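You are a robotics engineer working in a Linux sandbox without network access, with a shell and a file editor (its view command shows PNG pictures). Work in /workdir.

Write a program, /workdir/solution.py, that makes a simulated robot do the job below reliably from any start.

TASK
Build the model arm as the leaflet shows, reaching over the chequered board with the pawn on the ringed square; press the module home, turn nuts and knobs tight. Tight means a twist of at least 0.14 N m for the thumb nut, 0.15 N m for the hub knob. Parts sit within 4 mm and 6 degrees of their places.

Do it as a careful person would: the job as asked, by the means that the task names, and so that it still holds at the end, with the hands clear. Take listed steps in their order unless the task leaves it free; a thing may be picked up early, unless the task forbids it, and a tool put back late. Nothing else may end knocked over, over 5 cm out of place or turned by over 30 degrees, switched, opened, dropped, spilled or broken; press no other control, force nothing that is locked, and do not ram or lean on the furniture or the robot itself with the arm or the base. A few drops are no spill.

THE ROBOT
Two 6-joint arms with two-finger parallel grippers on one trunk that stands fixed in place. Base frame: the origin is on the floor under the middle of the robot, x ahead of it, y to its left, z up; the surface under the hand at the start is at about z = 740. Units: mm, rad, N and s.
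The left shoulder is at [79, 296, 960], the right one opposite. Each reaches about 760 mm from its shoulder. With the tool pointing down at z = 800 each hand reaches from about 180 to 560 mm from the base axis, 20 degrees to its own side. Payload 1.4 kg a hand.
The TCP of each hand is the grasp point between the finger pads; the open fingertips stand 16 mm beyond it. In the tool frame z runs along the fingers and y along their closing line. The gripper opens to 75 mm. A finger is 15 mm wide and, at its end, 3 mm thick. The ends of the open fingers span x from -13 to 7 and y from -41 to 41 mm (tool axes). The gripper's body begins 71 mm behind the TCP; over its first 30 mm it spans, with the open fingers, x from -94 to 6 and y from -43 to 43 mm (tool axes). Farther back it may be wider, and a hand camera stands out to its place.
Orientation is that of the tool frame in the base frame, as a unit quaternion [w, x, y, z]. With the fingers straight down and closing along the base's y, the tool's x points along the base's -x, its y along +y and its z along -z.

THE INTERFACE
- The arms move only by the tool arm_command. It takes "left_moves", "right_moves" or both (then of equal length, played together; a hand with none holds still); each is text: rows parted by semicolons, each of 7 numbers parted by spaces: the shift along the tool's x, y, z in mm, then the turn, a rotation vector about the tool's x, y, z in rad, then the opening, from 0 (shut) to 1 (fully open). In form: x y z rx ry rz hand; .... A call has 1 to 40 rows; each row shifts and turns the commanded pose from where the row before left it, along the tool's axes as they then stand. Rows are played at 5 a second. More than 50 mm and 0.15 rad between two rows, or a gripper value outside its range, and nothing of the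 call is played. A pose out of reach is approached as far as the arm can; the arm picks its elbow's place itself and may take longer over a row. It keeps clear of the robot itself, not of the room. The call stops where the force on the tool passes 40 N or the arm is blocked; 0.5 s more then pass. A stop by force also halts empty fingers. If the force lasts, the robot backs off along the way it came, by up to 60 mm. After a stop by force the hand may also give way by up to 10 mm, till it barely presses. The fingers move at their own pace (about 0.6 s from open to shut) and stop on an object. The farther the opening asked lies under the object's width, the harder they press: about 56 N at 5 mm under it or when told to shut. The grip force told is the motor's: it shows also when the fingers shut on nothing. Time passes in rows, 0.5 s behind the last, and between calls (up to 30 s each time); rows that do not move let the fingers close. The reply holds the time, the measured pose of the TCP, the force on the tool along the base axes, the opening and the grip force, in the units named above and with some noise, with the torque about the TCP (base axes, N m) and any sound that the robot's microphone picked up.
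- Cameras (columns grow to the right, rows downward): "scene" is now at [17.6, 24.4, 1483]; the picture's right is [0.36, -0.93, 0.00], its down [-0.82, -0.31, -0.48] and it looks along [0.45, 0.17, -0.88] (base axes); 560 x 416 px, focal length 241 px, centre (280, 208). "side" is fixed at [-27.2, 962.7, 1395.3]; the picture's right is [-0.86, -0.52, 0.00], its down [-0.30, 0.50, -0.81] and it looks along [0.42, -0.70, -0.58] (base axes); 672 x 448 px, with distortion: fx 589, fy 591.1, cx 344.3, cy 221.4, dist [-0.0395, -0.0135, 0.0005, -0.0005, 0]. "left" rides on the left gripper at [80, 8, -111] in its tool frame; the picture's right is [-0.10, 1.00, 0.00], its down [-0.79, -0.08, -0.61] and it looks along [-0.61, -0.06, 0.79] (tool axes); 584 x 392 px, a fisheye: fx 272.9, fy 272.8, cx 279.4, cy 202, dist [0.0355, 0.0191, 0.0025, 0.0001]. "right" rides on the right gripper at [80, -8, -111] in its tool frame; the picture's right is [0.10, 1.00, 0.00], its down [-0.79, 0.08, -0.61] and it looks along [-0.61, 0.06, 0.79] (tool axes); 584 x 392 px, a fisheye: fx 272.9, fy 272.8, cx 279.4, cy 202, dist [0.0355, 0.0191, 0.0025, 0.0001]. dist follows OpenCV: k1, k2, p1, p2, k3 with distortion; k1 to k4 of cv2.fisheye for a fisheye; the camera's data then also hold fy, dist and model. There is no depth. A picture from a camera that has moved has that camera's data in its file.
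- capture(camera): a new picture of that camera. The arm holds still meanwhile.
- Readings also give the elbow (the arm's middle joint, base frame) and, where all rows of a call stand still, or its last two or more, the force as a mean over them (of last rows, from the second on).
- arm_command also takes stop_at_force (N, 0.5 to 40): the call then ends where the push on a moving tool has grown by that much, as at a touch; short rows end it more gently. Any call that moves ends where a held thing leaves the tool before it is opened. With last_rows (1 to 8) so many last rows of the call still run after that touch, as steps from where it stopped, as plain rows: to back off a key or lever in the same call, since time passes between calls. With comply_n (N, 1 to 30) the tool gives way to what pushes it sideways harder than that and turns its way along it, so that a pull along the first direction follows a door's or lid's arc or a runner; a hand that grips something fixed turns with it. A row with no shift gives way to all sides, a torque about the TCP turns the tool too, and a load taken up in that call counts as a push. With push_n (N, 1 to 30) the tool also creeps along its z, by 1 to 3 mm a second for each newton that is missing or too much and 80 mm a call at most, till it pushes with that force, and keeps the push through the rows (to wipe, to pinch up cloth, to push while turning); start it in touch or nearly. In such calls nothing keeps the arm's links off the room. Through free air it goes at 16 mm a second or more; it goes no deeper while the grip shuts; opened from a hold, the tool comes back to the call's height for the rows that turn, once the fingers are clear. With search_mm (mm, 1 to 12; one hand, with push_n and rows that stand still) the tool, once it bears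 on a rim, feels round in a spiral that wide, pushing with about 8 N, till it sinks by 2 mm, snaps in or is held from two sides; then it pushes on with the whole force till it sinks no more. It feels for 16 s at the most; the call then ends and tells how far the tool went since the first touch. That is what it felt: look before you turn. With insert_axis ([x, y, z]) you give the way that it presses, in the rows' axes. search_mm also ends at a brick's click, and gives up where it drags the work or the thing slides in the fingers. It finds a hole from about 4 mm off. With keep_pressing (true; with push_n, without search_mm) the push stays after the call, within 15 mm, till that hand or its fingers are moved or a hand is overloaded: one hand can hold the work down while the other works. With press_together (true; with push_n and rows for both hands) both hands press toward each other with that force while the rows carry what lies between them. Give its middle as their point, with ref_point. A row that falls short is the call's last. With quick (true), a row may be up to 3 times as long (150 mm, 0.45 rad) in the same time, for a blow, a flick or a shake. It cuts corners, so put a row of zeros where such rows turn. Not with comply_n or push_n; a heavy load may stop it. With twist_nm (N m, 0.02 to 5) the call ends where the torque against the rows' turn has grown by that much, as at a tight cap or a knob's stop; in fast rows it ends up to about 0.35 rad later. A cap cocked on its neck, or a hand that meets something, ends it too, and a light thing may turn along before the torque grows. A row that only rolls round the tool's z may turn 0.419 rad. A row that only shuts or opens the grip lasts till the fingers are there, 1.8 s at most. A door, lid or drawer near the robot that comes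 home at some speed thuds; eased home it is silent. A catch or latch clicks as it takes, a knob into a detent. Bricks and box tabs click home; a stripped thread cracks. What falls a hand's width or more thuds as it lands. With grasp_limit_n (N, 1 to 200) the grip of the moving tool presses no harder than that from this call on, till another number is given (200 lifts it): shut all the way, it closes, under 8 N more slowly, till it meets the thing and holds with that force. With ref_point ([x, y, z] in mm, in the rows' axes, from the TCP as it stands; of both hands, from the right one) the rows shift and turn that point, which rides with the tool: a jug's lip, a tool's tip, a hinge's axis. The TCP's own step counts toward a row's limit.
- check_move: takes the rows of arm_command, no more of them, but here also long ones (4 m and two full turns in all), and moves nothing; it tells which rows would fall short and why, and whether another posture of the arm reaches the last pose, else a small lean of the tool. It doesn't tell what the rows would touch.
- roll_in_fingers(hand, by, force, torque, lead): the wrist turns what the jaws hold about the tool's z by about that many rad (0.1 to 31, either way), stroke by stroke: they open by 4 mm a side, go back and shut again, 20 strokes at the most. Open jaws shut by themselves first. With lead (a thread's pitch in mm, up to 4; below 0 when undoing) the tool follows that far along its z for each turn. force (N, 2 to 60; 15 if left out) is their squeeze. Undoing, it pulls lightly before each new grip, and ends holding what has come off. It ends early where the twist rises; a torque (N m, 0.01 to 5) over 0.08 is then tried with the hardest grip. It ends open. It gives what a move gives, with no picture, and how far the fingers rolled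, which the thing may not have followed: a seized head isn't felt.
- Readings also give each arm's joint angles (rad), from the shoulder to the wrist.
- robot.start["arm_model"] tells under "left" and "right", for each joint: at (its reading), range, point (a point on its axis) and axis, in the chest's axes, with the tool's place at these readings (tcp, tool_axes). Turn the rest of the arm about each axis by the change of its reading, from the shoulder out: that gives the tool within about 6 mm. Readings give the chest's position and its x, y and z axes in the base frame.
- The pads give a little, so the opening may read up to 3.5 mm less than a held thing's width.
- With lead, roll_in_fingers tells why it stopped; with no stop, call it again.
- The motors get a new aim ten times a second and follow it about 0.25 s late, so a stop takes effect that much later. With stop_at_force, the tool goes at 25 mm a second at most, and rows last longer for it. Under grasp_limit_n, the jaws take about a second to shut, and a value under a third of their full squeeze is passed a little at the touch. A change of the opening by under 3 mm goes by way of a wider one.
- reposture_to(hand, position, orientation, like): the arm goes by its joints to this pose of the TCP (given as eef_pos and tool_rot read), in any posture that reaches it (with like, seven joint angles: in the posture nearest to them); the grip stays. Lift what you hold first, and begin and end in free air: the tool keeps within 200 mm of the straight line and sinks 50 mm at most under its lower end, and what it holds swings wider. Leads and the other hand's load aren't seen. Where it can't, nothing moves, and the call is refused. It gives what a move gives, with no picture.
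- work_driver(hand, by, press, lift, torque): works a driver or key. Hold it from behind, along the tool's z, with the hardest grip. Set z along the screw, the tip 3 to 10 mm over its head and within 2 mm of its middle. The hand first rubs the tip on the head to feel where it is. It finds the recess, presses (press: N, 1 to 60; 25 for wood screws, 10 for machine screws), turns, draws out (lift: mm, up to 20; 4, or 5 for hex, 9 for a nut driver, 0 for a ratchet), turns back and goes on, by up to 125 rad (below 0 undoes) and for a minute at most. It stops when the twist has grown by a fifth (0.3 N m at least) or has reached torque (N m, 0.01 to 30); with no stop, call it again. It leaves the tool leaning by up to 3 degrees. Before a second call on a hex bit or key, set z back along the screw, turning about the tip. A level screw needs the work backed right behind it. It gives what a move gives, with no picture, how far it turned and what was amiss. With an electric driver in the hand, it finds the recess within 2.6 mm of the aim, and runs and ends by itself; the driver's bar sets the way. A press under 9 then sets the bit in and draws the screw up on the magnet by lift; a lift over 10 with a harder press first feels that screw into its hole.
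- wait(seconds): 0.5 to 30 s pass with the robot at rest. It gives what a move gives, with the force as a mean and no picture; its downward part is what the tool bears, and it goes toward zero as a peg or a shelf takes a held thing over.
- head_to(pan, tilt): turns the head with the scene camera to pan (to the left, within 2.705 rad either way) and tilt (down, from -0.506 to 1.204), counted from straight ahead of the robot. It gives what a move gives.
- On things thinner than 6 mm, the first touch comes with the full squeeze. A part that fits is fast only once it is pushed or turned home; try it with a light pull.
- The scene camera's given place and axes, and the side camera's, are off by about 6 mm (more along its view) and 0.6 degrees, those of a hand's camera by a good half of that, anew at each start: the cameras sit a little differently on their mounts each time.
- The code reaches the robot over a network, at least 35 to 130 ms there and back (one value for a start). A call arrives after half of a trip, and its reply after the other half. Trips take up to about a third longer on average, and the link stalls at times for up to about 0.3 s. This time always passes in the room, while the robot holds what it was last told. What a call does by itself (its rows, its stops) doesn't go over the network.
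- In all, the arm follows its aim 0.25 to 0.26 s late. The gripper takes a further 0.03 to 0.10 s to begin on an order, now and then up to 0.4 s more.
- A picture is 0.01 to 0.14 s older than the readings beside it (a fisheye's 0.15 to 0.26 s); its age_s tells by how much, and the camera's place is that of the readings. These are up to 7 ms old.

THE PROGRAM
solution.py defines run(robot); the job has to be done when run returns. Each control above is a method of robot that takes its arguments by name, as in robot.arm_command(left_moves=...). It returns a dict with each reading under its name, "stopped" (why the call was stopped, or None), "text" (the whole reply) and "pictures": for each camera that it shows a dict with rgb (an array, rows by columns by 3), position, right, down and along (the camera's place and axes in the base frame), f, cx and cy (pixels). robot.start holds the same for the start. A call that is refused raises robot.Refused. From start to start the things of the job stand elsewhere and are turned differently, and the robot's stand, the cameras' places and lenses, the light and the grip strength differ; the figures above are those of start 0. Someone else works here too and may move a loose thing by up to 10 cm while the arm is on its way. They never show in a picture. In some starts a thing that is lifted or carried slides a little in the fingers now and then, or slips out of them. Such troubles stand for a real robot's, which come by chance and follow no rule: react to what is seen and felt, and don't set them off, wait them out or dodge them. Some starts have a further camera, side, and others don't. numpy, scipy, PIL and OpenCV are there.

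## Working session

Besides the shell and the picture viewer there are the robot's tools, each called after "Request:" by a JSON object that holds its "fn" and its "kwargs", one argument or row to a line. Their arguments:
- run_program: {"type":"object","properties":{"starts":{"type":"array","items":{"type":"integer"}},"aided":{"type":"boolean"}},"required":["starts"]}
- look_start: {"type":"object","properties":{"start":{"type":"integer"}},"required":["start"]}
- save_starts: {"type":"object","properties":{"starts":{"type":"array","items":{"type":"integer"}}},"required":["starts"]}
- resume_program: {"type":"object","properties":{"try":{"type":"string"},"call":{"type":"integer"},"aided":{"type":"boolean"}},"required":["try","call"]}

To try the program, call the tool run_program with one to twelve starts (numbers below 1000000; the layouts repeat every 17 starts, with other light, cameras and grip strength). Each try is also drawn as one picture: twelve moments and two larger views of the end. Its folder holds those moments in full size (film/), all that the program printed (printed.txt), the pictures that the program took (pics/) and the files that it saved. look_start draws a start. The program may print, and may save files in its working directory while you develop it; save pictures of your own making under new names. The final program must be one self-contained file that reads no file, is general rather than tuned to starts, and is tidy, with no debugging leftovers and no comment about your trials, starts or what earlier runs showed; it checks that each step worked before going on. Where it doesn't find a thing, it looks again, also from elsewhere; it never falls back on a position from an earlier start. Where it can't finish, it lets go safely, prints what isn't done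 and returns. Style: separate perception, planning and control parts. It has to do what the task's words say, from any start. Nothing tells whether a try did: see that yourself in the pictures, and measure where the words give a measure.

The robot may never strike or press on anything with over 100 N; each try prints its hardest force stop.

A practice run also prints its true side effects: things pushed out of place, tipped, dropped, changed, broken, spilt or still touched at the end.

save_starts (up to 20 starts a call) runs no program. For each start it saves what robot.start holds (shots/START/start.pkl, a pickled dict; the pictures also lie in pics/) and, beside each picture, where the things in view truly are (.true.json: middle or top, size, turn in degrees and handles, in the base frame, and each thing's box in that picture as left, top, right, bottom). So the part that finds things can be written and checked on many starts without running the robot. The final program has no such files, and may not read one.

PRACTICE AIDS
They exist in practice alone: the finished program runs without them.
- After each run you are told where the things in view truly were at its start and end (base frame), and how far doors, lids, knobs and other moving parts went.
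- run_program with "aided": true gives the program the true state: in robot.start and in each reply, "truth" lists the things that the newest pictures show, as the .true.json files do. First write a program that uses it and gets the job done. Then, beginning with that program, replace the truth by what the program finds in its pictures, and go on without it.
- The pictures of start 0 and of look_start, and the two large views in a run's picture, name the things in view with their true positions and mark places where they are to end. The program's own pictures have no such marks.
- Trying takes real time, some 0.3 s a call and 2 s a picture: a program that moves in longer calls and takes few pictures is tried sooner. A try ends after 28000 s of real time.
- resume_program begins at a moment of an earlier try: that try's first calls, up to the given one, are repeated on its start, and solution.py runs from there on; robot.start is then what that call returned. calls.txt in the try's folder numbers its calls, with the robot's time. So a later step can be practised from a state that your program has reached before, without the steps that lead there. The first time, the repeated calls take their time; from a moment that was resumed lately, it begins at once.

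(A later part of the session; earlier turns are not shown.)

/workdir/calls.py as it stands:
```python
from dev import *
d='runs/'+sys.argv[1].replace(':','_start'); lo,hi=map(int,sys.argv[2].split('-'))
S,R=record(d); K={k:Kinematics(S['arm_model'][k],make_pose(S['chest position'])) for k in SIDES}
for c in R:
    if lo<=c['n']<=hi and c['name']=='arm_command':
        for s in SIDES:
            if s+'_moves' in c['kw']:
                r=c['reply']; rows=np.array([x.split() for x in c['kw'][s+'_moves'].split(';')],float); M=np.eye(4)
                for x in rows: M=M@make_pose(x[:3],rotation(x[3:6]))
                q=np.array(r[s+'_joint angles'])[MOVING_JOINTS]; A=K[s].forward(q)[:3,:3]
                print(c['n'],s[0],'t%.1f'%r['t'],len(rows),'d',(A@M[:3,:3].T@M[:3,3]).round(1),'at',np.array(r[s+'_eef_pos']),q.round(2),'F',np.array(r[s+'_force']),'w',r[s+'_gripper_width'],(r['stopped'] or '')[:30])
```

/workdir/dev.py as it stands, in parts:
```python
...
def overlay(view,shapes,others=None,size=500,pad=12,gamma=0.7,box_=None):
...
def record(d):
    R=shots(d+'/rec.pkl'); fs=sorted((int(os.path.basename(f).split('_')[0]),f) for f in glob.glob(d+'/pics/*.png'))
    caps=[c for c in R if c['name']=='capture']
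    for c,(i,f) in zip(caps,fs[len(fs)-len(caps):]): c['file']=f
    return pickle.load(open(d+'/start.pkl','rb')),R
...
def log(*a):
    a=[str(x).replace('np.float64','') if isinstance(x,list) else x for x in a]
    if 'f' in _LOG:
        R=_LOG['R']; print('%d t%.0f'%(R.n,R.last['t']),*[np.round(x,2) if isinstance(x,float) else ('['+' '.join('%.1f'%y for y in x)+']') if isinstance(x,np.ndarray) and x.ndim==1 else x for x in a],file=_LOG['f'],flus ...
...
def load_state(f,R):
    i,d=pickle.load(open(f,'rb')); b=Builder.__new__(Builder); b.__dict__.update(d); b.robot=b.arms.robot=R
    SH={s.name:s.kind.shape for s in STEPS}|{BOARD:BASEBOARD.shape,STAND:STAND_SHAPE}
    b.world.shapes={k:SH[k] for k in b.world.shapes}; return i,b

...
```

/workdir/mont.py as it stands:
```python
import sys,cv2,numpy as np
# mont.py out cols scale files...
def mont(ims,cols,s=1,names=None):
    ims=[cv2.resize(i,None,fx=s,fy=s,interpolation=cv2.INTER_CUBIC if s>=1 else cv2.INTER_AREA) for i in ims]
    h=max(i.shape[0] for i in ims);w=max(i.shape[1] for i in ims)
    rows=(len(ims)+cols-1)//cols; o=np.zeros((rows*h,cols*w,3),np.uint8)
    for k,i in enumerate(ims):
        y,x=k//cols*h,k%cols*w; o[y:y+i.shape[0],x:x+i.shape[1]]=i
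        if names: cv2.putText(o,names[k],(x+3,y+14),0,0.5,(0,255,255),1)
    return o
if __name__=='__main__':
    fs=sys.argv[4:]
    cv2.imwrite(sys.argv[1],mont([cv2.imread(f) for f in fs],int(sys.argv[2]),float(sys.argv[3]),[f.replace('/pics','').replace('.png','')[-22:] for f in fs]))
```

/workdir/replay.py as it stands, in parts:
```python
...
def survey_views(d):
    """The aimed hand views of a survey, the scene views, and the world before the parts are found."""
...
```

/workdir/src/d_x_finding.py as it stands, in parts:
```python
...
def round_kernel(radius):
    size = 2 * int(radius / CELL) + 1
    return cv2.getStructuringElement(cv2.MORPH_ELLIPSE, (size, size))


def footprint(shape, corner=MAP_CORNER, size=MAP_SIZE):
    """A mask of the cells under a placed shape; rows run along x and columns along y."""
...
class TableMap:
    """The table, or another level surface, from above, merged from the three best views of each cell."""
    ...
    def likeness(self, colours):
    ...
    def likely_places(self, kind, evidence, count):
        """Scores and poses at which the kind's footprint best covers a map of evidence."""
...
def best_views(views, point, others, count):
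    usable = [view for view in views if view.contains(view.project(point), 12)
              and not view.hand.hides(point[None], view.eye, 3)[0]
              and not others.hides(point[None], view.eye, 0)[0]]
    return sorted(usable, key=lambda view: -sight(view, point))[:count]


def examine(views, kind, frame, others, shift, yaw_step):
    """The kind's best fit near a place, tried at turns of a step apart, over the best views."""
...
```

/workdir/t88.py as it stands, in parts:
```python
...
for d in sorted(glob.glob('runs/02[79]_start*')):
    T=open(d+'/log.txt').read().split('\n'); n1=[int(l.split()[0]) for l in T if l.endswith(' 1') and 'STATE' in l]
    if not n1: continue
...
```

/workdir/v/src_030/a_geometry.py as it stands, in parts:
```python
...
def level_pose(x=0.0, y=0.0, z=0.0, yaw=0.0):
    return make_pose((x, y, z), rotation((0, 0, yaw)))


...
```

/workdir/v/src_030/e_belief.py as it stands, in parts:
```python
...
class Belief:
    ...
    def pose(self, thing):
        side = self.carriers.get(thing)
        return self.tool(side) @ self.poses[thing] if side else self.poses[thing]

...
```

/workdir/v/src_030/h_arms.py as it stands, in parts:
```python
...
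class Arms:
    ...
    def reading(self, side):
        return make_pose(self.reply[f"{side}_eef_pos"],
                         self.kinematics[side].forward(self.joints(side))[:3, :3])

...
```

```bash
cd /workdir; python calls.py 030:142 198-213 | cut -c1-220;  python calls.py 030:142 235-246 | cut -c1-220; cat src/f_kinematics.py
```

```text
199 l t337.1 2 d [-0.5  0.5 -9. ] at [515.  214.9 849.5] [0.09 0.71 1.4  0.99 1.55 1.93] F [0.2 0.2 0.3] w 30.7 
200 l t338.1 2 d [  0.    0.3 -13.9] at [514.6 215.3 835.2] [0.08 0.73 1.42 0.94 1.54 1.94] F [-2.5  0.3  0.7] w 30.7 
201 l t339.1 2 d [ 0.1 -0.3 -4.8] at [514.4 215.7 829.1] [0.08 0.74 1.42 0.94 1.54 1.94] F [-1.3  0.5  0.1] w 30.7 
202 l t340.1 2 d [ 0.3 -0.5 -2.7] at [515.7 214.7 828.2] [0.09 0.74 1.42 0.93 1.54 1.94] F [ 1.1 -0.7  1.8] w 30.7 
203 l t341.1 1 d [0. 0. 0.] at [515.1 214.3 827.7] [0.09 0.74 1.43 0.93 1.54 1.93] F [1.7 0.  1.9] w 20.5 
204 l t345.6 11 d [ 4.3 -2.5 -5.5] at [519.7 212.4 823.8] [ 0.27  0.86  1.21  1.02  1.53 -1.37] F [-5.   2.1  0.6] w 20.5 
205 l t346.6 1 d [0. 0. 0.] at [518.4 212.4 820.5] [ 0.27  0.86  1.23  1.    1.53 -1.38] F [-1.1  0.4  0.4] w 30.7 
206 l t350.0 11 d [-4.1  3.8  5.4] at [480.  211.8 817.7] [0.1  0.75 1.45 1.02 1.55 1.82] F [-5.5  1.1  1.5] w 33.8 
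207 l t351.0 2 d [7.2 0.9 3.9] at [480.2 212.9 818.4] [0.1  0.74 1.46 1.01 1.54 1.86] F [-2.2  0.6  1.5] w 33.8 
208 l t352.0 2 d [6.  1.1 5.4] at [480.3 213.5 818.5] [0.09 0.74 1.46 1.01 1.53 1.88] F [-5.1  0.2 -0.7] w 33.8 
209 l t353.1 1 d [0. 0. 0.] at [480.2 213.7 818.7] [0.09 0.74 1.47 1.01 1.54 1.88] F [-2.6 -0.2 -0.5] w 33.5 
210 l t354.9 6 d [-37.3  -0.3  -8.8] at [478.3 213.8 818.6] [0.09 0.74 1.48 1.   1.54 1.85] F [-2.7  0.5 -1.1] w 32.5 
211 l t355.9 1 d [0. 0. 0.] at [483.1 215.6 820.6] [0.09 0.73 1.47 1.   1.54 1.9 ] F [-0.2  0.7 -0.7] w 44.3 
212 l t357.5 5 d [ 7.6  3.8 35.5] at [495.3 219.2 856.7] [0.08 0.67 1.43 1.05 1.53 1.94] F [ 4.1 -0.1 -0.8] w 44.3 
213 l t358.9 4 d [22.1 -4.5 -2.6] at [517.4 215.8 859.8] [0.08 0.69 1.38 1.   1.54 1.95] F [-0.6  0.1  0.3] w 31.3 
235 l t405.4 1 d [0. 0. 0.] at [478.9 206.9 826.8] [0.11 0.63 1.62 0.84 1.54 1.84] F [-1.1  0.1  2.4] w 20.1 
236 l t407.8 9 d [ 4.8  0.5 -4.9] at [483.5 206.8 822.5] [ 0.27  0.82  1.3   0.98  1.53 -0.77] F [-0.4  0.5  1.6] w 20.1 
237 l t408.8 1 d [0. 0. 0.] at [482.2 207.6 818.5] [ 0.27  0.82  1.31  0.96  1.54 -0.78] F [1.  0.4 0.4] w 31.3 
238 l t411.8 9 d [-4.1  1.2  5.1] at [476.9 213.  820.3] [0.1  0.64 1.63 0.84 1.56 1.84] F [-3.9  1.7  0.1] w 31.3 
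239 l t412.8 2 d [ 1.  -4.5  3.3] at [477.7 208.8 823.4] [0.11 0.64 1.62 0.85 1.56 1.84] F [-0.9  1.3 -0.8] w 31.0 
240 l t413.9 2 d [ 0.9 -2.   2.5] at [480.1 204.6 827. ] [0.11 0.63 1.62 0.84 1.54 1.84] F [ 5.  -1.1 -0.9] w 31.0 
241 l t414.9 1 d [0. 0. 0.] at [479.8 202.7 827. ] [0.11 0.64 1.62 0.84 1.53 1.84] F [ 1.3 -0.2  0.2] w 20.1 
242 l t417.4 9 d [ 3.4  1.8 -5.3] at [480.5 209.4 822.5] [ 0.27  0.82  1.3   0.99  1.54 -0.78] F [-6.1  1.7 -0.8] w 20.1 
243 l t418.4 1 d [0. 0. 0.] at [481.4 207.8 822.9] [ 0.28  0.82  1.3   0.98  1.54 -0.78] F [-1.1 -0.1 -0.3] w 31.0 
244 l t420.8 9 d [-4.1  1.2  5.1] at [478.9 203.6 828.1] [0.11 0.63 1.61 0.85 1.53 1.84] F [ 4.5 -0.1 -2.5] w 31.0 
245 l t421.9 2 d [ 0.1  2.1 -0.7] at [479.6 206.2 827.7] [0.11 0.63 1.62 0.85 1.53 1.84] F [ 1.3 -0.7  0.2] w 31.0 
246 l t422.8 1 d [0. 0. 0.] at [479.6 205.8 827.3] [0.11 0.63 1.62 0.85 1.54 1.84] F [ 1.  -0.2 -0.3] w 20.5 
# =============================================================================
# Planning: what an arm can reach
# =============================================================================

MOVING_JOINTS = [0, 1, 3, 4, 5, 6]
LINK_MASSES = np.array([1.4, 1.0, 0.45, 0.4, 0.7])
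STRAIGHT_ELBOW, LEAST_BEND = 0.24, 0.14
STRETCH_WORTH = np.array([1, 1, 0.45, 1, 1, 1])  # an elbow that is nearly straight moves the tool little
TRUE_JOINT_SLACK = np.array([0, 0, 0.12, 0.02, 0, 0.02])  # how much farther the joints truly go
HARMLESS_BEND = 0.3  # an elbow that is bent farther than this when it reads straight stops stretching early
PAST_THE_MIDDLE = 190


class Kinematics:
    """One arm: a turntable, three pitch joints, a sideways wrist joint and a roll joint."""

    def __init__(self, model, chest):
        self.rest = np.array(model["at"])[MOVING_JOINTS]
        self.limits = np.array(model["range"])[MOVING_JOINTS]
        self.limits[2, 0] = max(self.limits[2, 0], STRAIGHT_ELBOW + LEAST_BEND)
        self.points = transform(chest, np.array(model["point"])[MOVING_JOINTS])
        self.axes = unit(np.array(model["axis"])[MOVING_JOINTS]) @ chest[:3, :3].T
        self.tool = chest @ make_pose(model["tcp"], orthonormal(np.transpose(model["tool_axes"])))
        self.base = self.points[0]
        wrist = self.points[5] + self.axes[5] * ((self.points[4] - self.points[5]) @ self.axes[5])
        self.wrist = transform(inverse(self.tool), wrist)
        self.shoulder = np.array([norm((self.points[1] - self.base)[:2]), self.points[1, 2]])
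        self.lengths = norm(np.diff(np.vstack([self.points[1:4], wrist]), axis=0))
        self.rest_angles = self._angles(self.tool)
        self.signs = np.sign([wrap(self._angles(self.forward(self.rest + step)) - self.rest_angles)[i]
                              for i, step in enumerate(0.02 * np.eye(6))])

    def chain(self, joints):
        """A point on each joint's axis, the axes, and the tool's pose."""
        motion, points, axes = np.eye(4), [], []
        for point, axis, angle in zip(self.points, self.axes, joints - self.rest):
            points.append(transform(motion, point))
            axes.append(motion[:3, :3] @ axis)
            motion = turned(motion, axes[-1] * angle, points[-1])
        return np.array(points), np.array(axes), motion @ self.tool

    def forward(self, joints):
        return self.chain(joints)[2]

    def jacobian_and_load(self, joints):
        """The tool's step per rad of each joint, gravity's torque (N m) on each, the tool's pose."""
        points, axes, tool = self.chain(joints)
        middles = np.vstack([(points[1:3] + points[2:4]) / 2, points[4:], points[5] + 30 * tool[:3, 2]])
        borne = np.triu(np.tile(LINK_MASSES, (6, 1)), -1)
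        moments = 9.81e-3 * (borne @ middles - borne.sum(1)[:, None] * points)
        load = moments[:, 0] * axes[:, 1] - moments[:, 1] * axes[:, 0]
        return np.c_[np.cross(axes, tool[:3, 3] - points), axes].T, load, tool

    def _plane(self, poses):
        """The arm's outward direction, the hand's pitch, and the forearm's end as seen from the shoulder."""
        wrist = poses[..., :3, :3] @ self.wrist + poses[..., :3, 3]
        offset = (wrist - self.base) * (1, 1, 0)
        out = unit(offset)
        pitch = np.arctan2(poses[..., 2, 2], (poses[..., :3, 2] * out).sum(-1))
        return (out, pitch, norm(offset) - self.shoulder[0] - self.lengths[2] * np.cos(pitch),
                wrist[..., 2] - self.shoulder[1] - self.lengths[2] * np.sin(pitch))

    def _angles(self, poses):
        """The arm's geometric angles at tool poses; NaN beyond its reach."""
        out, pitch, ahead, above = self._plane(poses)
        aside = np.cross(UP, out)
        finger, closing = poses[..., :3, 2], poses[..., :3, 1]
        swing = np.arcsin((finger * aside).sum(-1).clip(-1, 1))
        roll = np.arctan2((np.cross(aside, closing) * finger).sum(-1), (aside * closing).sum(-1))
        upper, fore, _ = self.lengths
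        cosine = (ahead ** 2 + above ** 2 - upper ** 2 - fore ** 2) / (2 * upper * fore)
        bend = np.where(np.abs(cosine) < 1, np.arccos(np.clip(cosine, -1, 1)), np.nan)
        lift = np.arctan2(above, ahead) + np.arctan2(fore * np.sin(bend), upper + fore * np.cos(bend))
        return np.stack([np.arctan2(out[..., 1], out[..., 0]), lift, bend,
                         pitch - lift + bend, swing, roll], -1)

    def joints(self, poses):
        return self.rest + self.signs * (self._angles(np.asarray(poses)) - self.rest_angles)

    def unstretched(self, pose):
        """A tool pose, drawn toward the shoulder as far as it takes to leave the elbow bent."""
        out, _, ahead, above = self._plane(pose)
        longest = self.lengths[:2].sum() * np.cos(0.6 * LEAST_BEND)
        return shifted(pose, (out * ahead + UP * above) * min(longest / np.hypot(ahead, above) - 1, 0))

    def room(self, joints, slack=0.0):
        """How far the joint nearest to its end is from it."""
        low, high = self.limits.T
        return np.minimum((joints - low + slack) * STRETCH_WORTH, high - joints + slack).min(-1)

    def radius_of(self, point):
        return norm((point - self.base)[:2])

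    def outward(self, point):
        return unit((point - self.base) * (1, 1, 0))

    def pose_at(self, bearing, radius, height, lean):
        """A tool pose by its bearing (degrees, toward the arm's own side) and outward lean."""
        turn = level_pose(*self.base[:2], 0, bearing * DEG * np.sign(self.base[1]))
        return turn @ make_pose((radius, 0, height), leaning_axes(lean * DEG))


class Reach:
    """Kinematics in terms of the tool's true poses and the joints' readings."""

    def __init__(self, arm, offsets, mount, extension):
        self.arm, self.offsets, self.mount, self.extension = arm, offsets, mount, extension

    def joints(self, poses):
        return self.arm.joints(inverse(self.mount) @ poses @ inverse(self.extension)) - self.offsets

    def forward(self, joints):
        return self.mount @ self.arm.forward(joints + self.offsets) @ self.extension

    def margin(self, poses):
        """The room left to the joints, both as they read and as they truly are; negative out of reach."""
        arm, poses = self.arm, np.asarray(poses)
        own_side = poses[..., 1, 3] * np.sign(arm.base[1]) + PAST_THE_MIDDLE
        read, true = self.joints(poses), arm.joints(poses)
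        read_bend, true_bend = read[..., 2] - STRAIGHT_ELBOW, true[..., 2] - STRAIGHT_ELBOW
        lost = np.maximum(true_bend ** 2 - read_bend ** 2 - HARMLESS_BEND ** 2, 0)
        read[..., 2] = STRAIGHT_ELBOW + np.sqrt(np.maximum(read_bend ** 2 - lost, 0))
        rooms = arm.room(read), arm.room(true, TRUE_JOINT_SLACK), own_side / 400
        return np.nan_to_num(np.min(rooms, 0), nan=-1.0)


def lean_of(tools):
    """How far tools lean from pointing straight down."""
    return np.arccos(np.clip(-tools[..., 2, 2], -1, 1))


def leaning_axes(lean):
    """The axes of a tool that has its camera toward -x and points down and, by the lean, along x."""
    return rotation((0, -lean, 0)) @ np.diag([-1.0, 1.0, -1.0])
```

```bash
cd /workdir; cat > t94.py <<'EOF'
from dev import *
import re
for d in sorted(glob.glob('runs/029_*')+glob.glob('runs/030_*')):
    S,R=record(d); Rn={c['n']:c for c in R}; out=[]; cur=None
    for l in open(d+'/log.txt'):
        w=l.replace('[',' ').replace(']',' ').split()
        if len(w)<3: continue
        if w[2]=='stroke': cur=dict(side=w[3],ang=float(w[4]),lean=float(w[5]),o=[],s=[]); out.append(cur); pend=False
        elif w[2]=='turned':
            n=int(w[0]); k=cur['side']+'_eef_pos'; cur['o'].append(float(w[6])-1.5+Rn[n+1]['reply'][k][2]-Rn[n]['reply'][k][2]); pend=True
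        elif w[2]=='settle' and cur and pend: cur['s'].append(float(w[5])); pend=False
    print(d[5:],' | '.join('%.0f/%.0f o %.0f %.0f s %.0f %.0f'%(c['ang'],c['lean'],c['o'][0],min(c['o'][2:] or [0]),c['s'][0],min(c['s'][2:] or [0])) for c in out if c['s']))
EOF
python t94.py
```

```text
029_start102 200/0 o 0 -1 s -5 -2 | 200/24 o -1 -2 s -1 -0 | 200/8 o -1 -1 s -7 -1 | 200/8 o -1 -2 s 2 -2
029_start103 140/0 o -4 -1 s -3 -1 | 160/0 o -0 -2 s -2 -1 | 200/0 o -2 -2 s -3 -1 | 200/8 o -0 -2 s -4 -1
029_start104 70/24 o -3 -3 s -0 -3 | 190/24 o -1 -4 s -0 -1 | 150/24 o -4 -4 s 4 -1 | 80/32 o -1 -6 s 5 -2
029_start106 200/8 o -5 -3 s -3 -2 | 200/24 o -1 -2 s -1 -1 | 200/0 o -5 -1 s -7 -1 | 120/16 o 1 -6 s 5 -4
029_start107 40/37 o 1 -5 s -0 -3 | 110/32 o -2 -4 s -1 -2 | 90/37 o -0 -4 s 2 -1 | 80/46 o 4 -6 s 3 -2
029_start112 190/16 o -2 -5 s 4 -2 | 190/24 o -2 -2 s -1 -1 | 200/8 o -2 -2 s -6 -2 | 130/16 o 1 -4 s 5 -2
029_start113 180/16 o -3 -5 s 1 -2 | 200/24 o -1 -3 s -1 -1 | 200/8 o -1 -1 s -6 -1 | 110/24 o -1 -4 s 2 -2
029_start114 90/24 o -3 -3 s 0 -2 | 190/24 o -0 -2 s -3 -1 | 150/16 o -2 -4 s -1 -2 | 90/37 o 0 -2 s 4 -1
029_start115 200/8 o -4 -2 s -4 -1 | 200/24 o -2 -2 s -1 -1 | 200/8 o -2 -1 s -4 -1 | 140/24 o 3 -3 s 5 -1
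029_start116 90/24 o 0 -2 s 5 -3 | 200/24 o -0 -3 s -0 -1 | 130/16 o 3 -5 s 4 -2 | 100/32 o 4 -4 s 8 -1
029_start124 40/37 o -2 -4 s -0 -3 | 110/32 o -3 -2 s -1 -1 | 90/37 o -0 -5 s 1 -1 | 70/46 o -2 -6 s 0 -2
029_start133 90/24 o -1 -4 s 2 -4 | 190/24 o -1 -2 s -0 -2 | 150/24 o -0 -4 s 5 -2 | 100/32 o 3 -5 s 6 -2
030_start139 200/0 o -1 -2 s -4 -1 | 200/24 o -2 -2 s 0 -3 | 200/0 o -0 -1 s -5 -1 | 200/8 o -1 -2 s -3 -1
030_start140 200/8 o -4 -1 s -6 -1 | 200/24 o 0 -3 s -1 -0 | 200/8 o -3 -0 s -9 -0 | 120/16 o 0 -4 s 5 -3
030_start141 40/37 o -2 -3 s -2 -2
030_start142 200/0 o -4 0 s -8 0 | 160/0 o -5 -2 s -6 -1 | 140/0 o -1 -3 s -4 -2 | 200/0 o -0 -1 s -5 -1 | 100/32 o -0 -5 s 6 -2
030_start143 200/8 o 1 -2 s -5 -1 | 190/24 o -0 -2 s -2 -1 | 200/8 o -2 -2 s -6 -0 | 90/24 o 2 -3 s 5 -1
030_start144 60/32 o -1 -5 s 9 -2 | 170/16 o 3 -4 s 5 -1 | 100/24 o 2 -4 s 7 -0 | 80/32 o 1 -6 s 7 -1
030_start145 100/24 o -1 -3 s 5 -2 | 190/24 o 2 -3 s 0 -1 | 180/16 o -1 -2 s 6 -0 | 80/32 o 2 -6 s 5 -2
030_start150 80/24 o -1 -5 s 1 -2 | 200/24 o -1 -1 s 4 -0 | 150/24 o -0 -5 s 3 -2 | 100/32 o 2 -5 s 4 -2
030_start151 110/16 o -2 -5 s 3 -2 | 190/24 o -2 -2 s 6 -1 | 200/8 o -2 -2 s -6 -2 | 90/32 o 1 -4 s 5 -2
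030_start152 200/8 o -1 -2 s -3 -2 | 200/24 o -1 -1 s -1 -1 | 200/8 o -1 -1 s -3 -1 | 120/16 o -2 -3 s 1 -1
030_start158 40/37 o 0 -4 s 1 -3 | 110/32 o 0 -2 s 4 -0 | 90/37 o -1 -5 s 0 -0 | 80/46 o 3 -4 s 8 -2
030_start167 80/24 o 1 -5 s 2 -3 | 200/24 o 0 -3 s 4 -0 | 150/24 o -1 -5 s 7 -2 | 100/32 o -0 -5 s 4 -1
```

```bash
cd /workdir; sed -n 600,624p runs/030_start141/log.txt | cut -c1-200; cat show.py; python calls.py 030:141 596-612 | cut -c1-200
```

```text
585 t1213   settle [0.3 1.5 1.8 -0.2 -0.1 0.2]
586 t1214   shut 20.5 21
587 t1215   TEXT stopped in row 3 (left hand): the torque grew by the amount asked; the commanded pose is now the measured one
587 t1215    truth board [551.0, 36.0, 777.0] -92.0 0
589 t1218 STATE 589 7
589 t1218 == second thumb nut  [('left', (3.5), (2.5, 0, 'y', 21, 1.2, 0, 0.0, 0.0), 54)]
591 t1223   see baseboard 0.67/0.70 n76 s4 [1.1 -0.9 1.2 -0.2 0.0 0.1] [3.1 -0.3 0.8 -0.0 0.1 2.1]
591 t1223   see second thumb nut 0.64/0.65 n97 s6 [-4.7 2.2 2.1 0.6 -0.3 0.0] 
593 t1224   see baseboard 0.60/0.66 n92 s4 [-0.0 -0.4 -0.7 -0.1 -0.0 0.1] [2.5 -0.1 -0.2 -0.0 0.0 2.4]
593 t1224   see second thumb nut 0.64/0.64 n97 s4 [-2.3 0.4 0.2 0.4 0.3 0.0] 
594 t1225   descend [0.2 0.5 9.1 0.1 -0.0 0.0] -1.2
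595 t1226   descend [-0.5 -0.3 2.0 -0.1 -0.1 0.1] 1.56
596 t1227   descend [-0.1 -0.0 -1.9 -0.0 -0.2 0.1] 1.44
597 t1228   shut 19.4 21
600 t1236   see baseboard 0.76/0.77 n428 s11 [0.9 2.3 -0.3 0.0 -0.0 0.1] 
600 t1236   see second thumb nut 0.67/0.69 n62 s3 [1.6 0.6 -1.1 -0.2 0.3 0.2] 
601 t1238   line [1.0 -0.1 8.2 -0.1 0.0 0.2] 0.54
602 t1239   line [0.7 -0.3 4.8 -0.1 0.0 -0.3] 0.8
603 t1240   line [0.1 0.1 3.7 0.0 0.1 -0.4] 0.45
604 t1241   feel r0.0 [1.1 0.1 7.0 -0.1 -0.1 -0.1] 0.45 0.0 [0.0 0.0 0.0]
605 t1242   feel r0.0 [1.9 -1.0 2.9 -0.1 -0.5 -0.1] 2.46 0.8 [-0.4 -0.0 0.0]
606 t1243   feel r0.0 [3.3 -0.9 3.0 -0.2 -0.6 0.1] 1.96 0.0 [0.7 -0.5 0.0]
607 t1246   feel r1.5 [4.0 -0.8 3.3 -0.3 -0.5 0.2] 1.14 0.8 [2.0 -0.7 0.0]
608 t1248   feel r2.5 [4.3 -2.2 2.8 -0.1 -0.2 0.2] 2.08 1.22 [3.2 -0.9 0.0]
611 t1252  stroke left 110.0 32.0
"""show.py RUN out call[:thing] ... : zoomed overlays of the logged fits"""
from dev import *
if os.path.exists("v/show.png"): os.remove("v/show.png")
d='runs/'+sys.argv[1]; start,R=record(d); F=shots(d+'/fits.pkl')
SH={s.name:s.kind.shape for s in STEPS}|{BOARD:BASEBOARD.shape,STAND:STAND_SHAPE}
ims=[]
for a in sys.argv[2:]:
    n,th,*h=a.split(':'); n=int(n)
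    c=[c for c in R if c['n']==n][0]; k,p=picture(d,c)
    fs=[f for f in F if f[0]==n]
    f=[f for f in fs if f[1].startswith(th)][-1]
    v=View(p,f[2]); v.hand=Shape(f[5])
    shapes=[SH[g[1]].at(f[2]@inverse(g[2])@g[3]) for g in fs]
    px=v.project(SH[f[1]].at(f[3]).corners); cc=(px.min(0)+px.max(0))/2; hh=float(h[0]) if h else np.ptp(px,axis=0).max()/2+25
    ims.append(overlay(v,[Shape(edges=np.zeros((0,10)))],size=330,box_=(*cc,hh)))
    ims.append(overlay(v,shapes,joined(shapes),size=330,box_=(*cc,hh)))
rows=[np.vstack(ims[i:i+2]) for i in range(0,len(ims),2)]
cv2.imwrite('v/show.png',np.hstack(rows))
596 l t1227.3 2 d [ 0.4  0.2 -5. ] at [727.1 212.  744. ] [ 0.1   1.37  0.77  0.13  1.42 -0.12] F [-0.9 -0.9  1.5] w 40.5 
597 l t1228.3 1 d [0. 0. 0.] at [727.5 210.6 744. ] [ 0.1   1.38  0.75  0.14  1.42 -0.12] F [2.2 0.  0.3] w 19.4 
598 l t1229.3 2 d [ 0.8 -0.6 19.6] at [723.1 212.5 747.3] [ 0.1   1.36  0.75  0.18  1.42 -0.12] F [ 0.8  0.6 -2.2] w 19.4 
599 l t1236.2 31 d [-159.6  -84.9   77.9] at [565.4 126.4 839.1] [0.5  0.79 1.46 0.32 2.32 0.74] F [-0.7  0.4 -1.2] w 19.4 
601 l t1237.7 2 d [ 1.7  4.5 -9.3] at [568.  131.1 830.2] [0.49 0.81 1.46 0.3  2.31 0.73] F [-2.1  1.1  0.4] w 19.4 
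602 l t1238.6 2 d [-0.9 -0.6 -3.5] at [567.4 130.4 826.8] [0.49 0.81 1.47 0.28 2.31 0.72] F [0.2 0.2 0.8] w 19.4 
603 l t1239.6 2 d [-0.5  0.  -2. ] at [566.8 130.7 825.7] [0.49 0.81 1.48 0.27 2.31 0.72] F [-1.3 -0.5  0.4] w 19.4 
604 l t1240.6 2 d [-0.1 -0.3 -6.6] at [567.8 130.6 822.5] [0.49 0.82 1.48 0.26 2.31 0.73] F [-0.9  0.7  0.4] w 19.4 
605 l t1242.2 5 d [-3.4  0.  -8.1] at [568.4 129.  818.3] [0.49 0.83 1.48 0.24 2.31 0.73] F [ 0.7 -1.   2.5] w 19.4 
606 l t1243.2 2 d [ 4.1 -1.2  1.4] at [570.  129.5 818.4] [0.49 0.84 1.48 0.24 2.31 0.73] F [-1.3  1.5  1.9] w 19.4 
607 l t1245.8 10 d [-2.8  2.   0.4] at [570.4 129.8 818.7] [0.49 0.84 1.47 0.26 2.31 0.73] F [ 1.2 -1.2  1.2] w 19.4 
608 l t1248.4 10 d [ 0.9 -3.3 -2.5] at [570.6 127.9 818.4] [0.49 0.85 1.44 0.28 2.31 0.73] F [-1.8  1.2  2. ] w 19.4 
609 l t1249.4 2 d [ 5.3 -0.1  9.2] at [571.3 127.7 818.6] [0.49 0.85 1.45 0.27 2.32 0.73] F [-3.8  2.7 -0.1] w 19.4 
610 l t1250.4 1 d [0. 0. 0.] at [571.4 128.4 818.9] [0.49 0.85 1.45 0.27 2.32 0.73] F [ 0.2 -0.8  0. ] w 33.5 
611 l t1251.6 3 d [ 1.1  1.1 25.3] at [571.3 130.3 837.7] [0.49 0.81 1.43 0.33 2.32 0.73] F [ 0.5 -1.6  0.4] w 33.5 
612 l t1254.5 10 d [-3.4 -0.2  7.9] at [569.3 128.2 853.5] [0.41 1.09 0.7  1.13 2.06 1.  ] F [-0.1 -0.8 -0.6] w 31.1 
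```

```bash
cd /workdir; python show.py 030_start141 593:second 600:second:70 613:base:130
```

```text
(no output)
```

View /workdir/v/show.png

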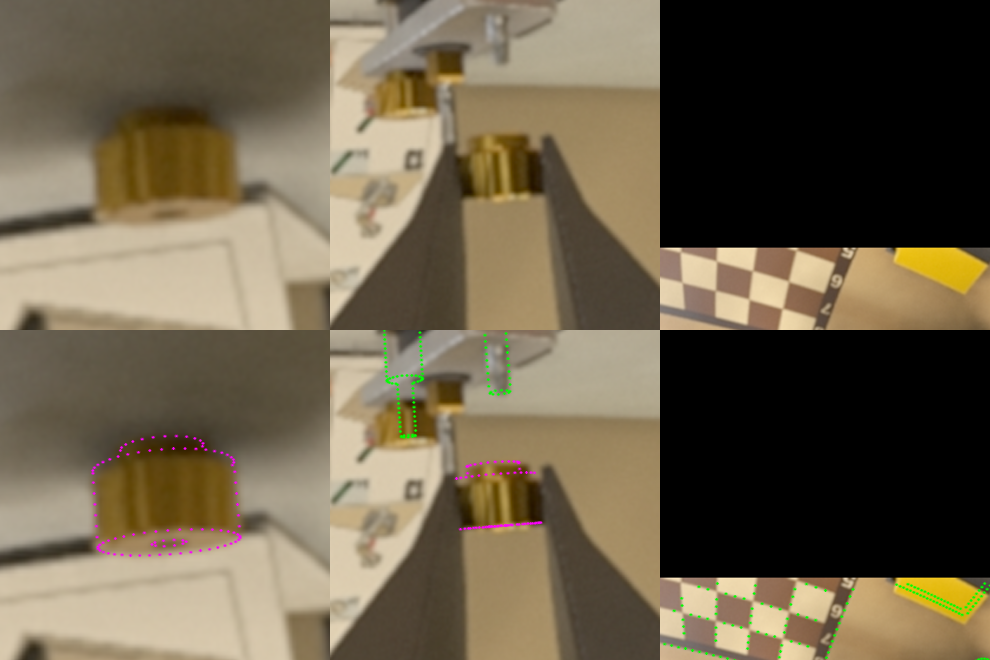

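```bash
cd /workdir; cat > t95.py <<'EOF'
import glob,re
for d in sorted(glob.glob('runs/02[79]_*')+glob.glob('runs/030_*')):
    out=[]; cur=None
    for l in open(d+'/log.txt'):
        w=l.replace('[',' ').replace(']',' ').split()
        if len(w)<3: continue
        if w[2]=='==':
            cur=None
            if ('nut' in l or 'knob' in l) and 'fetch' not in l and '(' in l: cur=dict(lean=re.findall(r'(-?\d+)\)\]',l)[0],f=[],w=None); out.append(cur)
        elif cur and w[2]=='shut' and not cur['w']: cur['w']=w[3]
        elif cur and w[2]=='feel': cur['f'].append(w[3:7])
    print(d[5:],' | '.join('L%s w%s %s'%(c['lean'],c['w'],' '.join(c['f'][-1])) for c in out if c['f']))
EOF
python t95.py
```

```text
027_start31 L24 w20.6 r2.5 0.6 -0.5 1.1 | L8 w19.6 r0.0 0.9 0.2 0.8 | L32 w24.8 r0.0 0.7 0.7 0.5 | L32 w24.5 r3.5 -0.7 0.9 -0.3
027_start35 
027_start37 L0 w19.6 r0.0 0.4 -0.6 0.3 | L0 w20.4 r0.0 0.2 -0.9 0.3 | L37 w23.0 r7.5 -4.0 1.3 1.5 | L37 w24.6 r2.5 -1.2 -3.1 -0.3
027_start40 L-12 w20.4 r0.0 0.5 -0.6 0.1 | L0 w19.5 r2.5 -0.6 -0.2 2.7 | L0 w23.7 r0.0 -0.3 0.3 -0.7 | L24 w23.7 r0.0 -0.8 0.6 0.1
027_start41 L0 w20.5 r0.0 0.7 0.3 0.7 | L0 w19.4 r0.0 1.0 -0.2 0.9 | L0 w24.6 r4.5 -1.8 -1.4 0.3 | L-24 w23.2 r0.0 0.2 0.0 -0.4
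027_start42 L24 w20.5 r0.0 1.0 -0.3 -0.0 | L0 w20.1 r0.0 0.1 -0.0 0.4 | L24 w23.2 r0.0 0.0 0.6 0.7 | L32 w23.2 r2.5 -1.5 -3.0 0.9
027_start43 L-12 w19.5 r0.0 -0.3 0.4 1.2 | L0 w20.6 r0.0 0.5 0.8 0.4 | L0 w23.9 r5.5 0.0 -1.4 0.1 | L32 w24.1 r2.5 -2.9 -2.6 0.8
027_start45 L0 w20.9 r0.0 -0.5 0.6 -0.2 | L0 w20.2 r0.0 0.8 0.4 -0.0 | L41 w24.1 r5.5 -0.2 -2.1 -0.2 | L24 w24.1 r1.5 -1.4 1.1 0.8
027_start46 L-12 w20.8 r0.0 0.4 -0.8 0.8 | L0 w20.5 r7.5 -1.3 -0.6 -0.2 | L41 w24.0 r7.5 0.5 -0.3 4.3 | L-12 w24.6 r0.0 0.2 0.3 0.8 | L32 w24.3 r0.0 -0.8 0.2 0.1
027_start50 L8 w20.1 r0.0 0.1 -0.1 0.5 | L0 w20.5 r3.5 -0.3 0.9 0.6 | L-12 w23.9 r1.5 0.2 0.6 0.1 | L37 w23.9 r2.5 -1.4 -1.6 -0.1
027_start73 L37 w20.7 r0.0 0.6 -0.3 0.6
027_start90 L37 w20.7 r0.0 0.2 -0.1 0.2
029_start102 L0 w19.2 r0.0 0.8 -0.1 -0.0 | L0 w20.5 r0.0 1.2 -0.4 0.6 | L0 w24.6 r5.5 0.1 -0.9 0.4 | L41 w23.2 r0.0 -0.8 0.7 0.8
029_start103 L24 w20.4 r3.5 0.3 1.2 -0.1 | L0 w19.7 r0.0 0.6 1.4 -0.5 | L0 w23.5 r0.0 0.8 -0.2 0.1 | L0 w24.8 r0.0 0.1 0.0 -0.5
029_start104 L24 w20.7 r0.0 1.1 0.8 -0.4 | L0 w20.7 r0.0 0.5 -0.1 0.9 | L-12 w24.6 r0.0 -0.2 -0.5 0.7 | L32 w23.6 r0.0 -0.8 -0.3 0.4
029_start106 L0 w20.7 r2.5 -0.6 -0.2 0.1 | L0 w19.6 r0.0 0.8 0.7 0.8 | L0 w24.4 r1.5 0.1 -1.2 0.2 | L-12 w23.8 r0.0 -0.1 0.0 -0.4
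029_start107 L37 w20.7 r0.0 0.2 0.1 0.3 | L54 w19.6 r0.0 -0.4 -0.7 0.7 | L32 w24.7 r3.5 -0.7 0.0 1.0 | L41 w23.6 r0.0 -0.8 0.3 0.9
029_start112 L0 w20.5 r0.0 0.2 0.0 0.4 | L0 w19.5 r0.0 0.7 0.1 0.6 | L0 w24.8 r0.0 0.5 -0.7 -0.0 | L-12 w24.1 r0.0 0.2 -0.3 0.7
029_start113 L0 w19.5 r0.0 0.1 0.2 0.8 | L0 w19.5 r3.5 0.2 0.6 0.8 | L41 w23.7 r7.5 -0.5 0.9 0.9 | L24 w24.6 r2.5 -1.8 -0.2 0.3
029_start114 L-12 w20.4 r0.0 -0.2 0.4 0.4 | L8 w20.4 r2.5 0.6 -0.8 0.1 | L44 w24.1 r0.0 0.0 1.6 0.7 | L32 w23.5 r0.0 -0.3 -0.1 0.8
029_start115 L0 w20.5 r0.0 0.9 -0.8 0.6 | L0 w20.8 r0.0 0.6 0.5 1.1 | L-12 w24.8 r5.5 0.1 -0.4 -0.5 | L16 w24.8 r0.0 0.3 0.1 0.2
029_start116 L24 w20.5 r2.5 0.1 -0.0 0.6 | L0 w19.5 r0.0 -0.1 0.1 0.9 | L32 w24.8 r1.5 -0.3 0.7 0.9 | L24 w24.2 r0.0 -1.7 0.4 0.8
029_start124 L37 w20.6 r0.0 0.1 -0.3 0.9 | L54 w19.4 r0.0 -0.2 -1.4 0.9 | L32 w24.5 r1.5 -0.1 0.1 0.1 | L41 w23.4 r0.0 0.1 -1.0 0.2
029_start133 L24 w20.5 r0.0 -0.4 0.2 0.6 | L8 w19.4 r0.0 0.1 0.6 1.1 | L32 w24.7 r0.0 0.6 0.0 0.4 | L24 w24.7 r1.5 -1.6 1.1 0.9
030_start139 L0 w19.5 r1.5 0.5 -0.4 0.0 | L0 w20.7 r0.0 0.3 -0.5 0.8 | L37 w23.8 r2.5 -1.3 -0.8 2.6 | L37 w24.6 r7.5 -2.8 -4.9 0.6
030_start140 L0 w20.6 r2.5 -0.9 0.1 -0.1 | L0 w20.0 r1.5 0.6 0.7 0.5 | L0 w24.6 r4.5 -1.2 -1.5 0.0 | L-12 w24.4 r0.0 0.7 0.2 -0.2
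030_start141 L37 w20.8 r0.0 1.3 -0.2 0.8 | L54 w19.4 r2.5 4.3 -2.2 2.8
030_start142 L16 w19.8 r0.0 0.2 -0.0 0.6 | L0 w20.1 r0.0 0.1 -0.0 0.4 | L0 w23.6 r0.0 0.4 0.2 0.9 | L24 w23.9 r1.5 -0.1 0.5 1.1
030_start143 L8 w20.7 r0.0 0.5 1.5 -0.2 | L0 w19.6 r0.0 0.3 -0.2 0.5 | L0 w24.6 r3.5 0.7 -0.5 0.7 | L32 w23.0 r5.5 -2.4 -1.4 0.0
030_start144 L24 w20.2 r0.0 1.1 0.1 0.6 | L0 w20.7 r0.0 0.4 0.3 0.6 | L24 w24.4 r0.0 -0.0 0.5 1.1 | L32 w23.2 r1.5 -1.3 -0.1 0.7
030_start145 L16 w19.9 r0.0 0.3 0.3 1.1 | L0 w20.3 r0.0 0.7 0.2 0.9 | L0 w24.2 r5.5 0.6 -0.5 0.8 | L32 w23.8 r0.0 -2.1 -0.2 1.1
030_start150 L24 w20.3 r0.0 1.0 0.3 0.9 | L8 w19.4 r0.0 -0.1 0.5 1.0 | L32 w24.5 r1.5 0.5 0.7 0.8 | L24 w23.8 r0.0 -1.5 0.0 0.6
030_start151 L-12 w20.8 r5.5 -0.3 0.0 -0.4 | L0 w20.4 r0.0 0.3 -0.2 0.3 | L0 w23.2 r0.0 0.5 -0.7 0.4 | L24 w24.4 r0.0 -0.4 -0.1 0.9
030_start152 L0 w19.5 r0.0 -0.2 0.4 0.4 | L0 w20.8 r2.5 -1.0 -0.7 0.4 | L24 w23.7 r0.0 -0.6 0.1 -0.4 | L37 w24.3 r0.0 -0.6 -0.1 -0.2
030_start158 L37 w20.7 r0.0 0.4 -0.2 0.6 | L54 w19.6 r1.5 0.9 0.6 1.1 | L32 w24.6 r6.5 -1.0 1.7 0.6 | L41 w23.1 r0.0 0.1 -0.5 -0.1
030_start167 L24 w20.4 r0.0 1.1 0.4 0.3 | L8 w19.2 r2.5 -0.2 -0.0 3.0 | L32 w24.0 r4.5 0.1 -2.2 0.1 | L24 w24.4 r0.0 -0.8 0.6 1.0
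```

```bash
cd /workdir; grep -n 'servo' runs/030_start140/log.txt | grep -v 'see\|truth' | head; grep -n -m3 'missing\|mount' runs/030_start140/log.txt; grep -n -A25 '== shoulder servo' runs/030_start140/log.txt | cut -c1-200 | head -14;  grep -n -A60 -m1 '== elbow servo' runs/030_start140/log.txt | grep -v 'see baseboard' | cut -c1-160 | head -50
```

```text
120:135 t241 == shoulder servo  [('left', (0.1), (0, 0, 'y', 20, 23.5, 0.0, 0.0, 0.0), 0)]
515:520 t1003 == elbow servo  [('left', (0.7), (0, 0, 'x', 54, 19, 0.4, 0.0, 0.0), 16)]
518:522 t1009 SETBACK elbow servo the part is not where it was
547:581 t1152 found elbow servo [249.9 302.2 740.0] [0.0 0.0 1.0]
548:581 t1152 == elbow servo  [('left', (1.2), (10, 0, 'any', 5, 54, 0.9, 0.0, 0.0), -12)]
813:832 t1647 == finger servo  [('left', (0.9), (0, 0, 'y', 12, 12.5, 0.0, 0.0, 0.0), 24)]
1:0 t0 mount left 0.9
2:0 t0 mount right 0.77
21:36 t49 missing []
120:135 t241 == shoulder servo  [('left', (0.1), (0, 0, 'y', 20, 23.5, 0.0, 0.0, 0.0), 0)]
121-137 t246   see baseboard 0.95/0.95 n283 s2 [0.2 -1.0 -0.1 -0.1 -0.0 0.1] 
122-137 t246   see shoulder servo 0.65/0.65 n262 s3 [2.5 -1.8 1.5 -0.1 -0.0 -0.5] 
123-139 t250   descend [0.6 -0.8 9.9 0.0 -0.1 0.3] 0.6
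124-140 t251   descend [-0.9 0.5 1.7 0.5 0.2 0.1] 0.34
125-141 t252   descend [1.1 0.1 -1.6 0.0 -0.1 -0.1] -0.03
126-142 t253   shut 19.0 20
127-145 t262   see baseboard 0.80/0.80 n853 s3 [1.0 0.3 -0.3 -0.1 -0.1 -0.1] 
128-145 t262   see shoulder servo 0.70/0.70 n259 s21 [0.1 0.8 -2.9 -2.4 0.0 -0.2] 
129-145 t262    truth shoulder servo err [271.0 -51.0 64.2 -38.1] in board [-135.0 -228.4 36.0] yaw 38.0 tilt 0 board [477.0, 163.0] -91.0
130-147 t264   line [0.6 -1.0 8.0 -0.4 -0.1 -0.1] 0.52
131-148 t265   line [0.9 0.0 4.5 0.1 -0.1 -0.0] -0.45
132-149 t266   line [-1.3 0.6 1.0 0.2 0.3 0.0] -0.44
133-150 t268   line [-0.3 0.7 0.6 0.2 -0.0 0.0] -0.26
515:520 t1003 == elbow servo  [('left', (0.7), (0, 0, 'x', 54, 19, 0.4, 0.0, 0.0), 16)]
517-522 t1009   see elbow servo 0.16/0.25 n326 s0 [1.1 -0.0 -0.0 -0.1 -0.0 1.2] [15.0 -25.8 0.2 0.1 0.1 0.2]
518-522 t1009 SETBACK elbow servo the part is not where it was
546-581 t1152    candidate 0 0.62 324 [249.9 302.2 740.0]
547-581 t1152 found elbow servo [249.9 302.2 740.0] [0.0 0.0 1.0]
548-581 t1152 == elbow servo  [('left', (1.2), (10, 0, 'any', 5, 54, 0.9, 0.0, 0.0), -12)]
550-584 t1186   see elbow servo 0.73/0.73 n342 s1 [0.3 -1.3 0.4 0.1 -0.2 1.1] 
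551-585 t1189   descend [-0.7 0.8 7.2 0.1 0.1 -0.2] -0.75
552-586 t1190   descend [-0.4 0.9 3.7 0.2 0.1 -0.2] 0.12
553-587 t1191   descend [0.2 0.8 -0.4 0.2 0.1 0.3] 1.71
554-588 t1192   shut 3.2 5
556-591 t1198   see upper arm 0.79/0.79 n347 s3 [0.1 -0.1 0.7 -0.1 0.1 -0.0] 
557-591 t1198   see elbow servo 0.77/0.78 n226 s1 [-0.0 0.1 0.9 0.1 -0.1 0.3] 
558-591 t1198    truth elbow servo err [-24.8 -119.7 109.3 2.2] in board [-100.7 46.5 56.0] yaw 0.0 tilt 0 board [478.0, 164.0] -92.0
559-593 t1202   line [-0.2 0.3 2.6 0.1 0.2 0.1] -1.23
560-594 t1204   feel r0.0 [-0.2 0.3 14.6 0.1 0.2 0.1] -0.34 0.0 [0.0 0.0 0.0]
561-595 t1206   feel r0.0 [0.1 0.7 2.8 0.0 0.0 0.1] -1.27 0.0 [-0.1 0.2 0.0]
562-596 t1207   feel r0.0 [0.2 0.5 0.8 0.1 -0.1 0.1] 2.6 0.0 [-0.0 0.4 -0.0]
564-600 t1211   see upper arm 0.82/0.82 n299 s0 [-0.1 -0.0 -0.2 -0.1 0.0 -0.0] 
565-600 t1211   see elbow servo 0.69/0.70 n319 s4 [0.1 0.6 1.8 1.1 -0.4 -0.1] 
566-600 t1211  misfit True [0.5 0.6 1.2]
567-600 t1211    truth elbow servo err [-1.0 -130.7 61.6 1.4] in board [-100.7 46.5 56.0] yaw 0.0 tilt 0 board [478.0, 164.0] -92.0
568-600 t1211 STATE 600 14
569-600 t1211 == elbow horn  [('left', (0.3), (0, 0, 'any', 34, 1.2, 0.0, 0.0, 0.0), 16)]
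571-602 t1216   see elbow horn 0.77/0.77 n185 s0 [0.9 -0.4 -0.3 -0.1 0.1 1.5] 
572-603 t1218   descend [-0.1 -0.6 9.4 0.2 0.3 -0.3] -0.65
573-604 t1219   descend [-0.7 1.6 1.0 0.3 0.3 -0.1] -1.65
574-605 t1220   descend [0.3 -0.0 -1.4 -0.3 -0.2 0.1] 1.17
575-606 t1222   shut 32.1 34
```

```bash
cd /workdir; cat > t96.py <<'EOF'
from replay import *
import dev
d=sys.argv[1]
views,sv_,B0,B,sc=survey_views(d); _,b=load_state('runs/%s/state_36.pkl'%d,None)
for n in ('shoulder servo','elbow servo'): print(n,b.belief.pose(n)[:3,3])
known=BASEBOARD.shape.at(B)+sc
tm=TableMap(views,known); table=b.world.table
free=(cv2.dilate(footprint(known), round_kernel(CELL)) == 0) * cv2.erode(table, round_kernel(15))
for kind in (SHOULDER_SERVO,ELBOW_SERVO):
    lk=tm.likeness(kind.colours)
    for thorough in (0,1):
        ev=np.maximum(lk,0.6*thorough)*tm.detail*free
        for sc_,place in tm.likely_places(kind,ev,4+4*thorough):
            fit=examine(views,kind,place,known,(5 if thorough else 3)+kind.shape.height/15,30); cells=footprint(kind.shape.at(fit.pose))
            print(kind is ELBOW_SERVO,thorough,'%.2f'%sc_,place[:2,3],fit.pose[:2,3],'%.2f n%d like %.2f'%(fit.support,fit.samples,cv2.mean(lk,cells)[0]))
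ims=[]
for p in ((251,302,776),(333,-71,776)):
    P=level_pose(*p[:2],740,(-53 if p[0]==251 else -68)*DEG)
    vs=best_views(views,np.array(p,float),known,3); print(len(vs))
    row=[overlay(v,[SERVO_SHAPE.at(P)],size=300,pad=25,gamma=1) for v in vs]; row+=[0*row[0]]*(3-len(row)); ims.append(np.hstack(row))
cv2.imwrite('v/show.png',np.vstack(ims))
EOF
python t96.py 030_start140
```

```text
shoulder servo [332.46 -71.82 740.  ]
elbow servo [332.58 -71.72 740.  ]
False 0 0.71 [330. -85.] [332.53 -71.75] 0.68 n339 like 0.50
False 0 0.57 [ 650.  -187.5] [ 635.93 -191.99] 0.29 n337 like 0.50
False 0 0.54 [572.5 377.5] [586.36 354.28] 0.22 n332 like 0.05
False 0 0.53 [275.  25.] [275.  25.] 0.00 n0 like 0.78
False 1 0.67 [330. -85.] [332.53 -71.76] 0.68 n339 like 0.50
False 1 0.60 [567.5 380. ] [547.89 355.06] 0.32 n335 like 0.15
False 1 0.56 [ 650. -190.] [ 637.17 -191.74] 0.29 n337 like 0.53
False 1 0.54 [ 552.5 -222.5] [ 552.5 -222.5] 0.00 n0 like 0.59
False 1 0.52 [247.5 290. ] [249.73 301.81] 0.66 n325 like 0.66
False 1 0.51 [437.5 450. ] [448.5  450.63] 0.29 n341 like 0.19
False 1 0.51 [310. 405.] [308.54 395.43] 0.32 n356 like 0.47
False 1 0.51 [552.5 555. ] [535.74 567.52] 0.34 n351 like 0.48
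True 0 0.64 [337.5 -72.5] [332.58 -71.72] 0.68 n339 like 0.60
True 0 0.58 [310.  397.5] [320.33 406.14] 0.33 n354 like 0.59
True 0 0.18 [ 700.  -367.5] [ 700.  -367.5] 0.00 n0 like 0.69
True 1 0.63 [335.  -77.5] [332.53 -71.77] 0.68 n339 like 0.60
True 1 0.60 [312.5 387.5] [306.11 393.39] 0.34 n356 like 0.76
True 1 0.47 [437.5 450. ] [448.5  450.63] 0.29 n341 like 0.00
True 1 0.45 [520.  462.5] [510.98 463.87] 0.31 n342 like 0.00
True 1 0.43 [557.5 555. ] [541.15 549.72] 0.33 n354 like 0.00
True 1 0.42 [295.   27.5] [289.3   23.85] 0.26 n343 like 0.00
True 1 0.42 [257.5  10. ] [268.13  20.1 ] 0.25 n350 like 0.00
True 1 0.42 [487.5 457.5] [493.08 456.17] 0.29 n347 like 0.00
2
3
```

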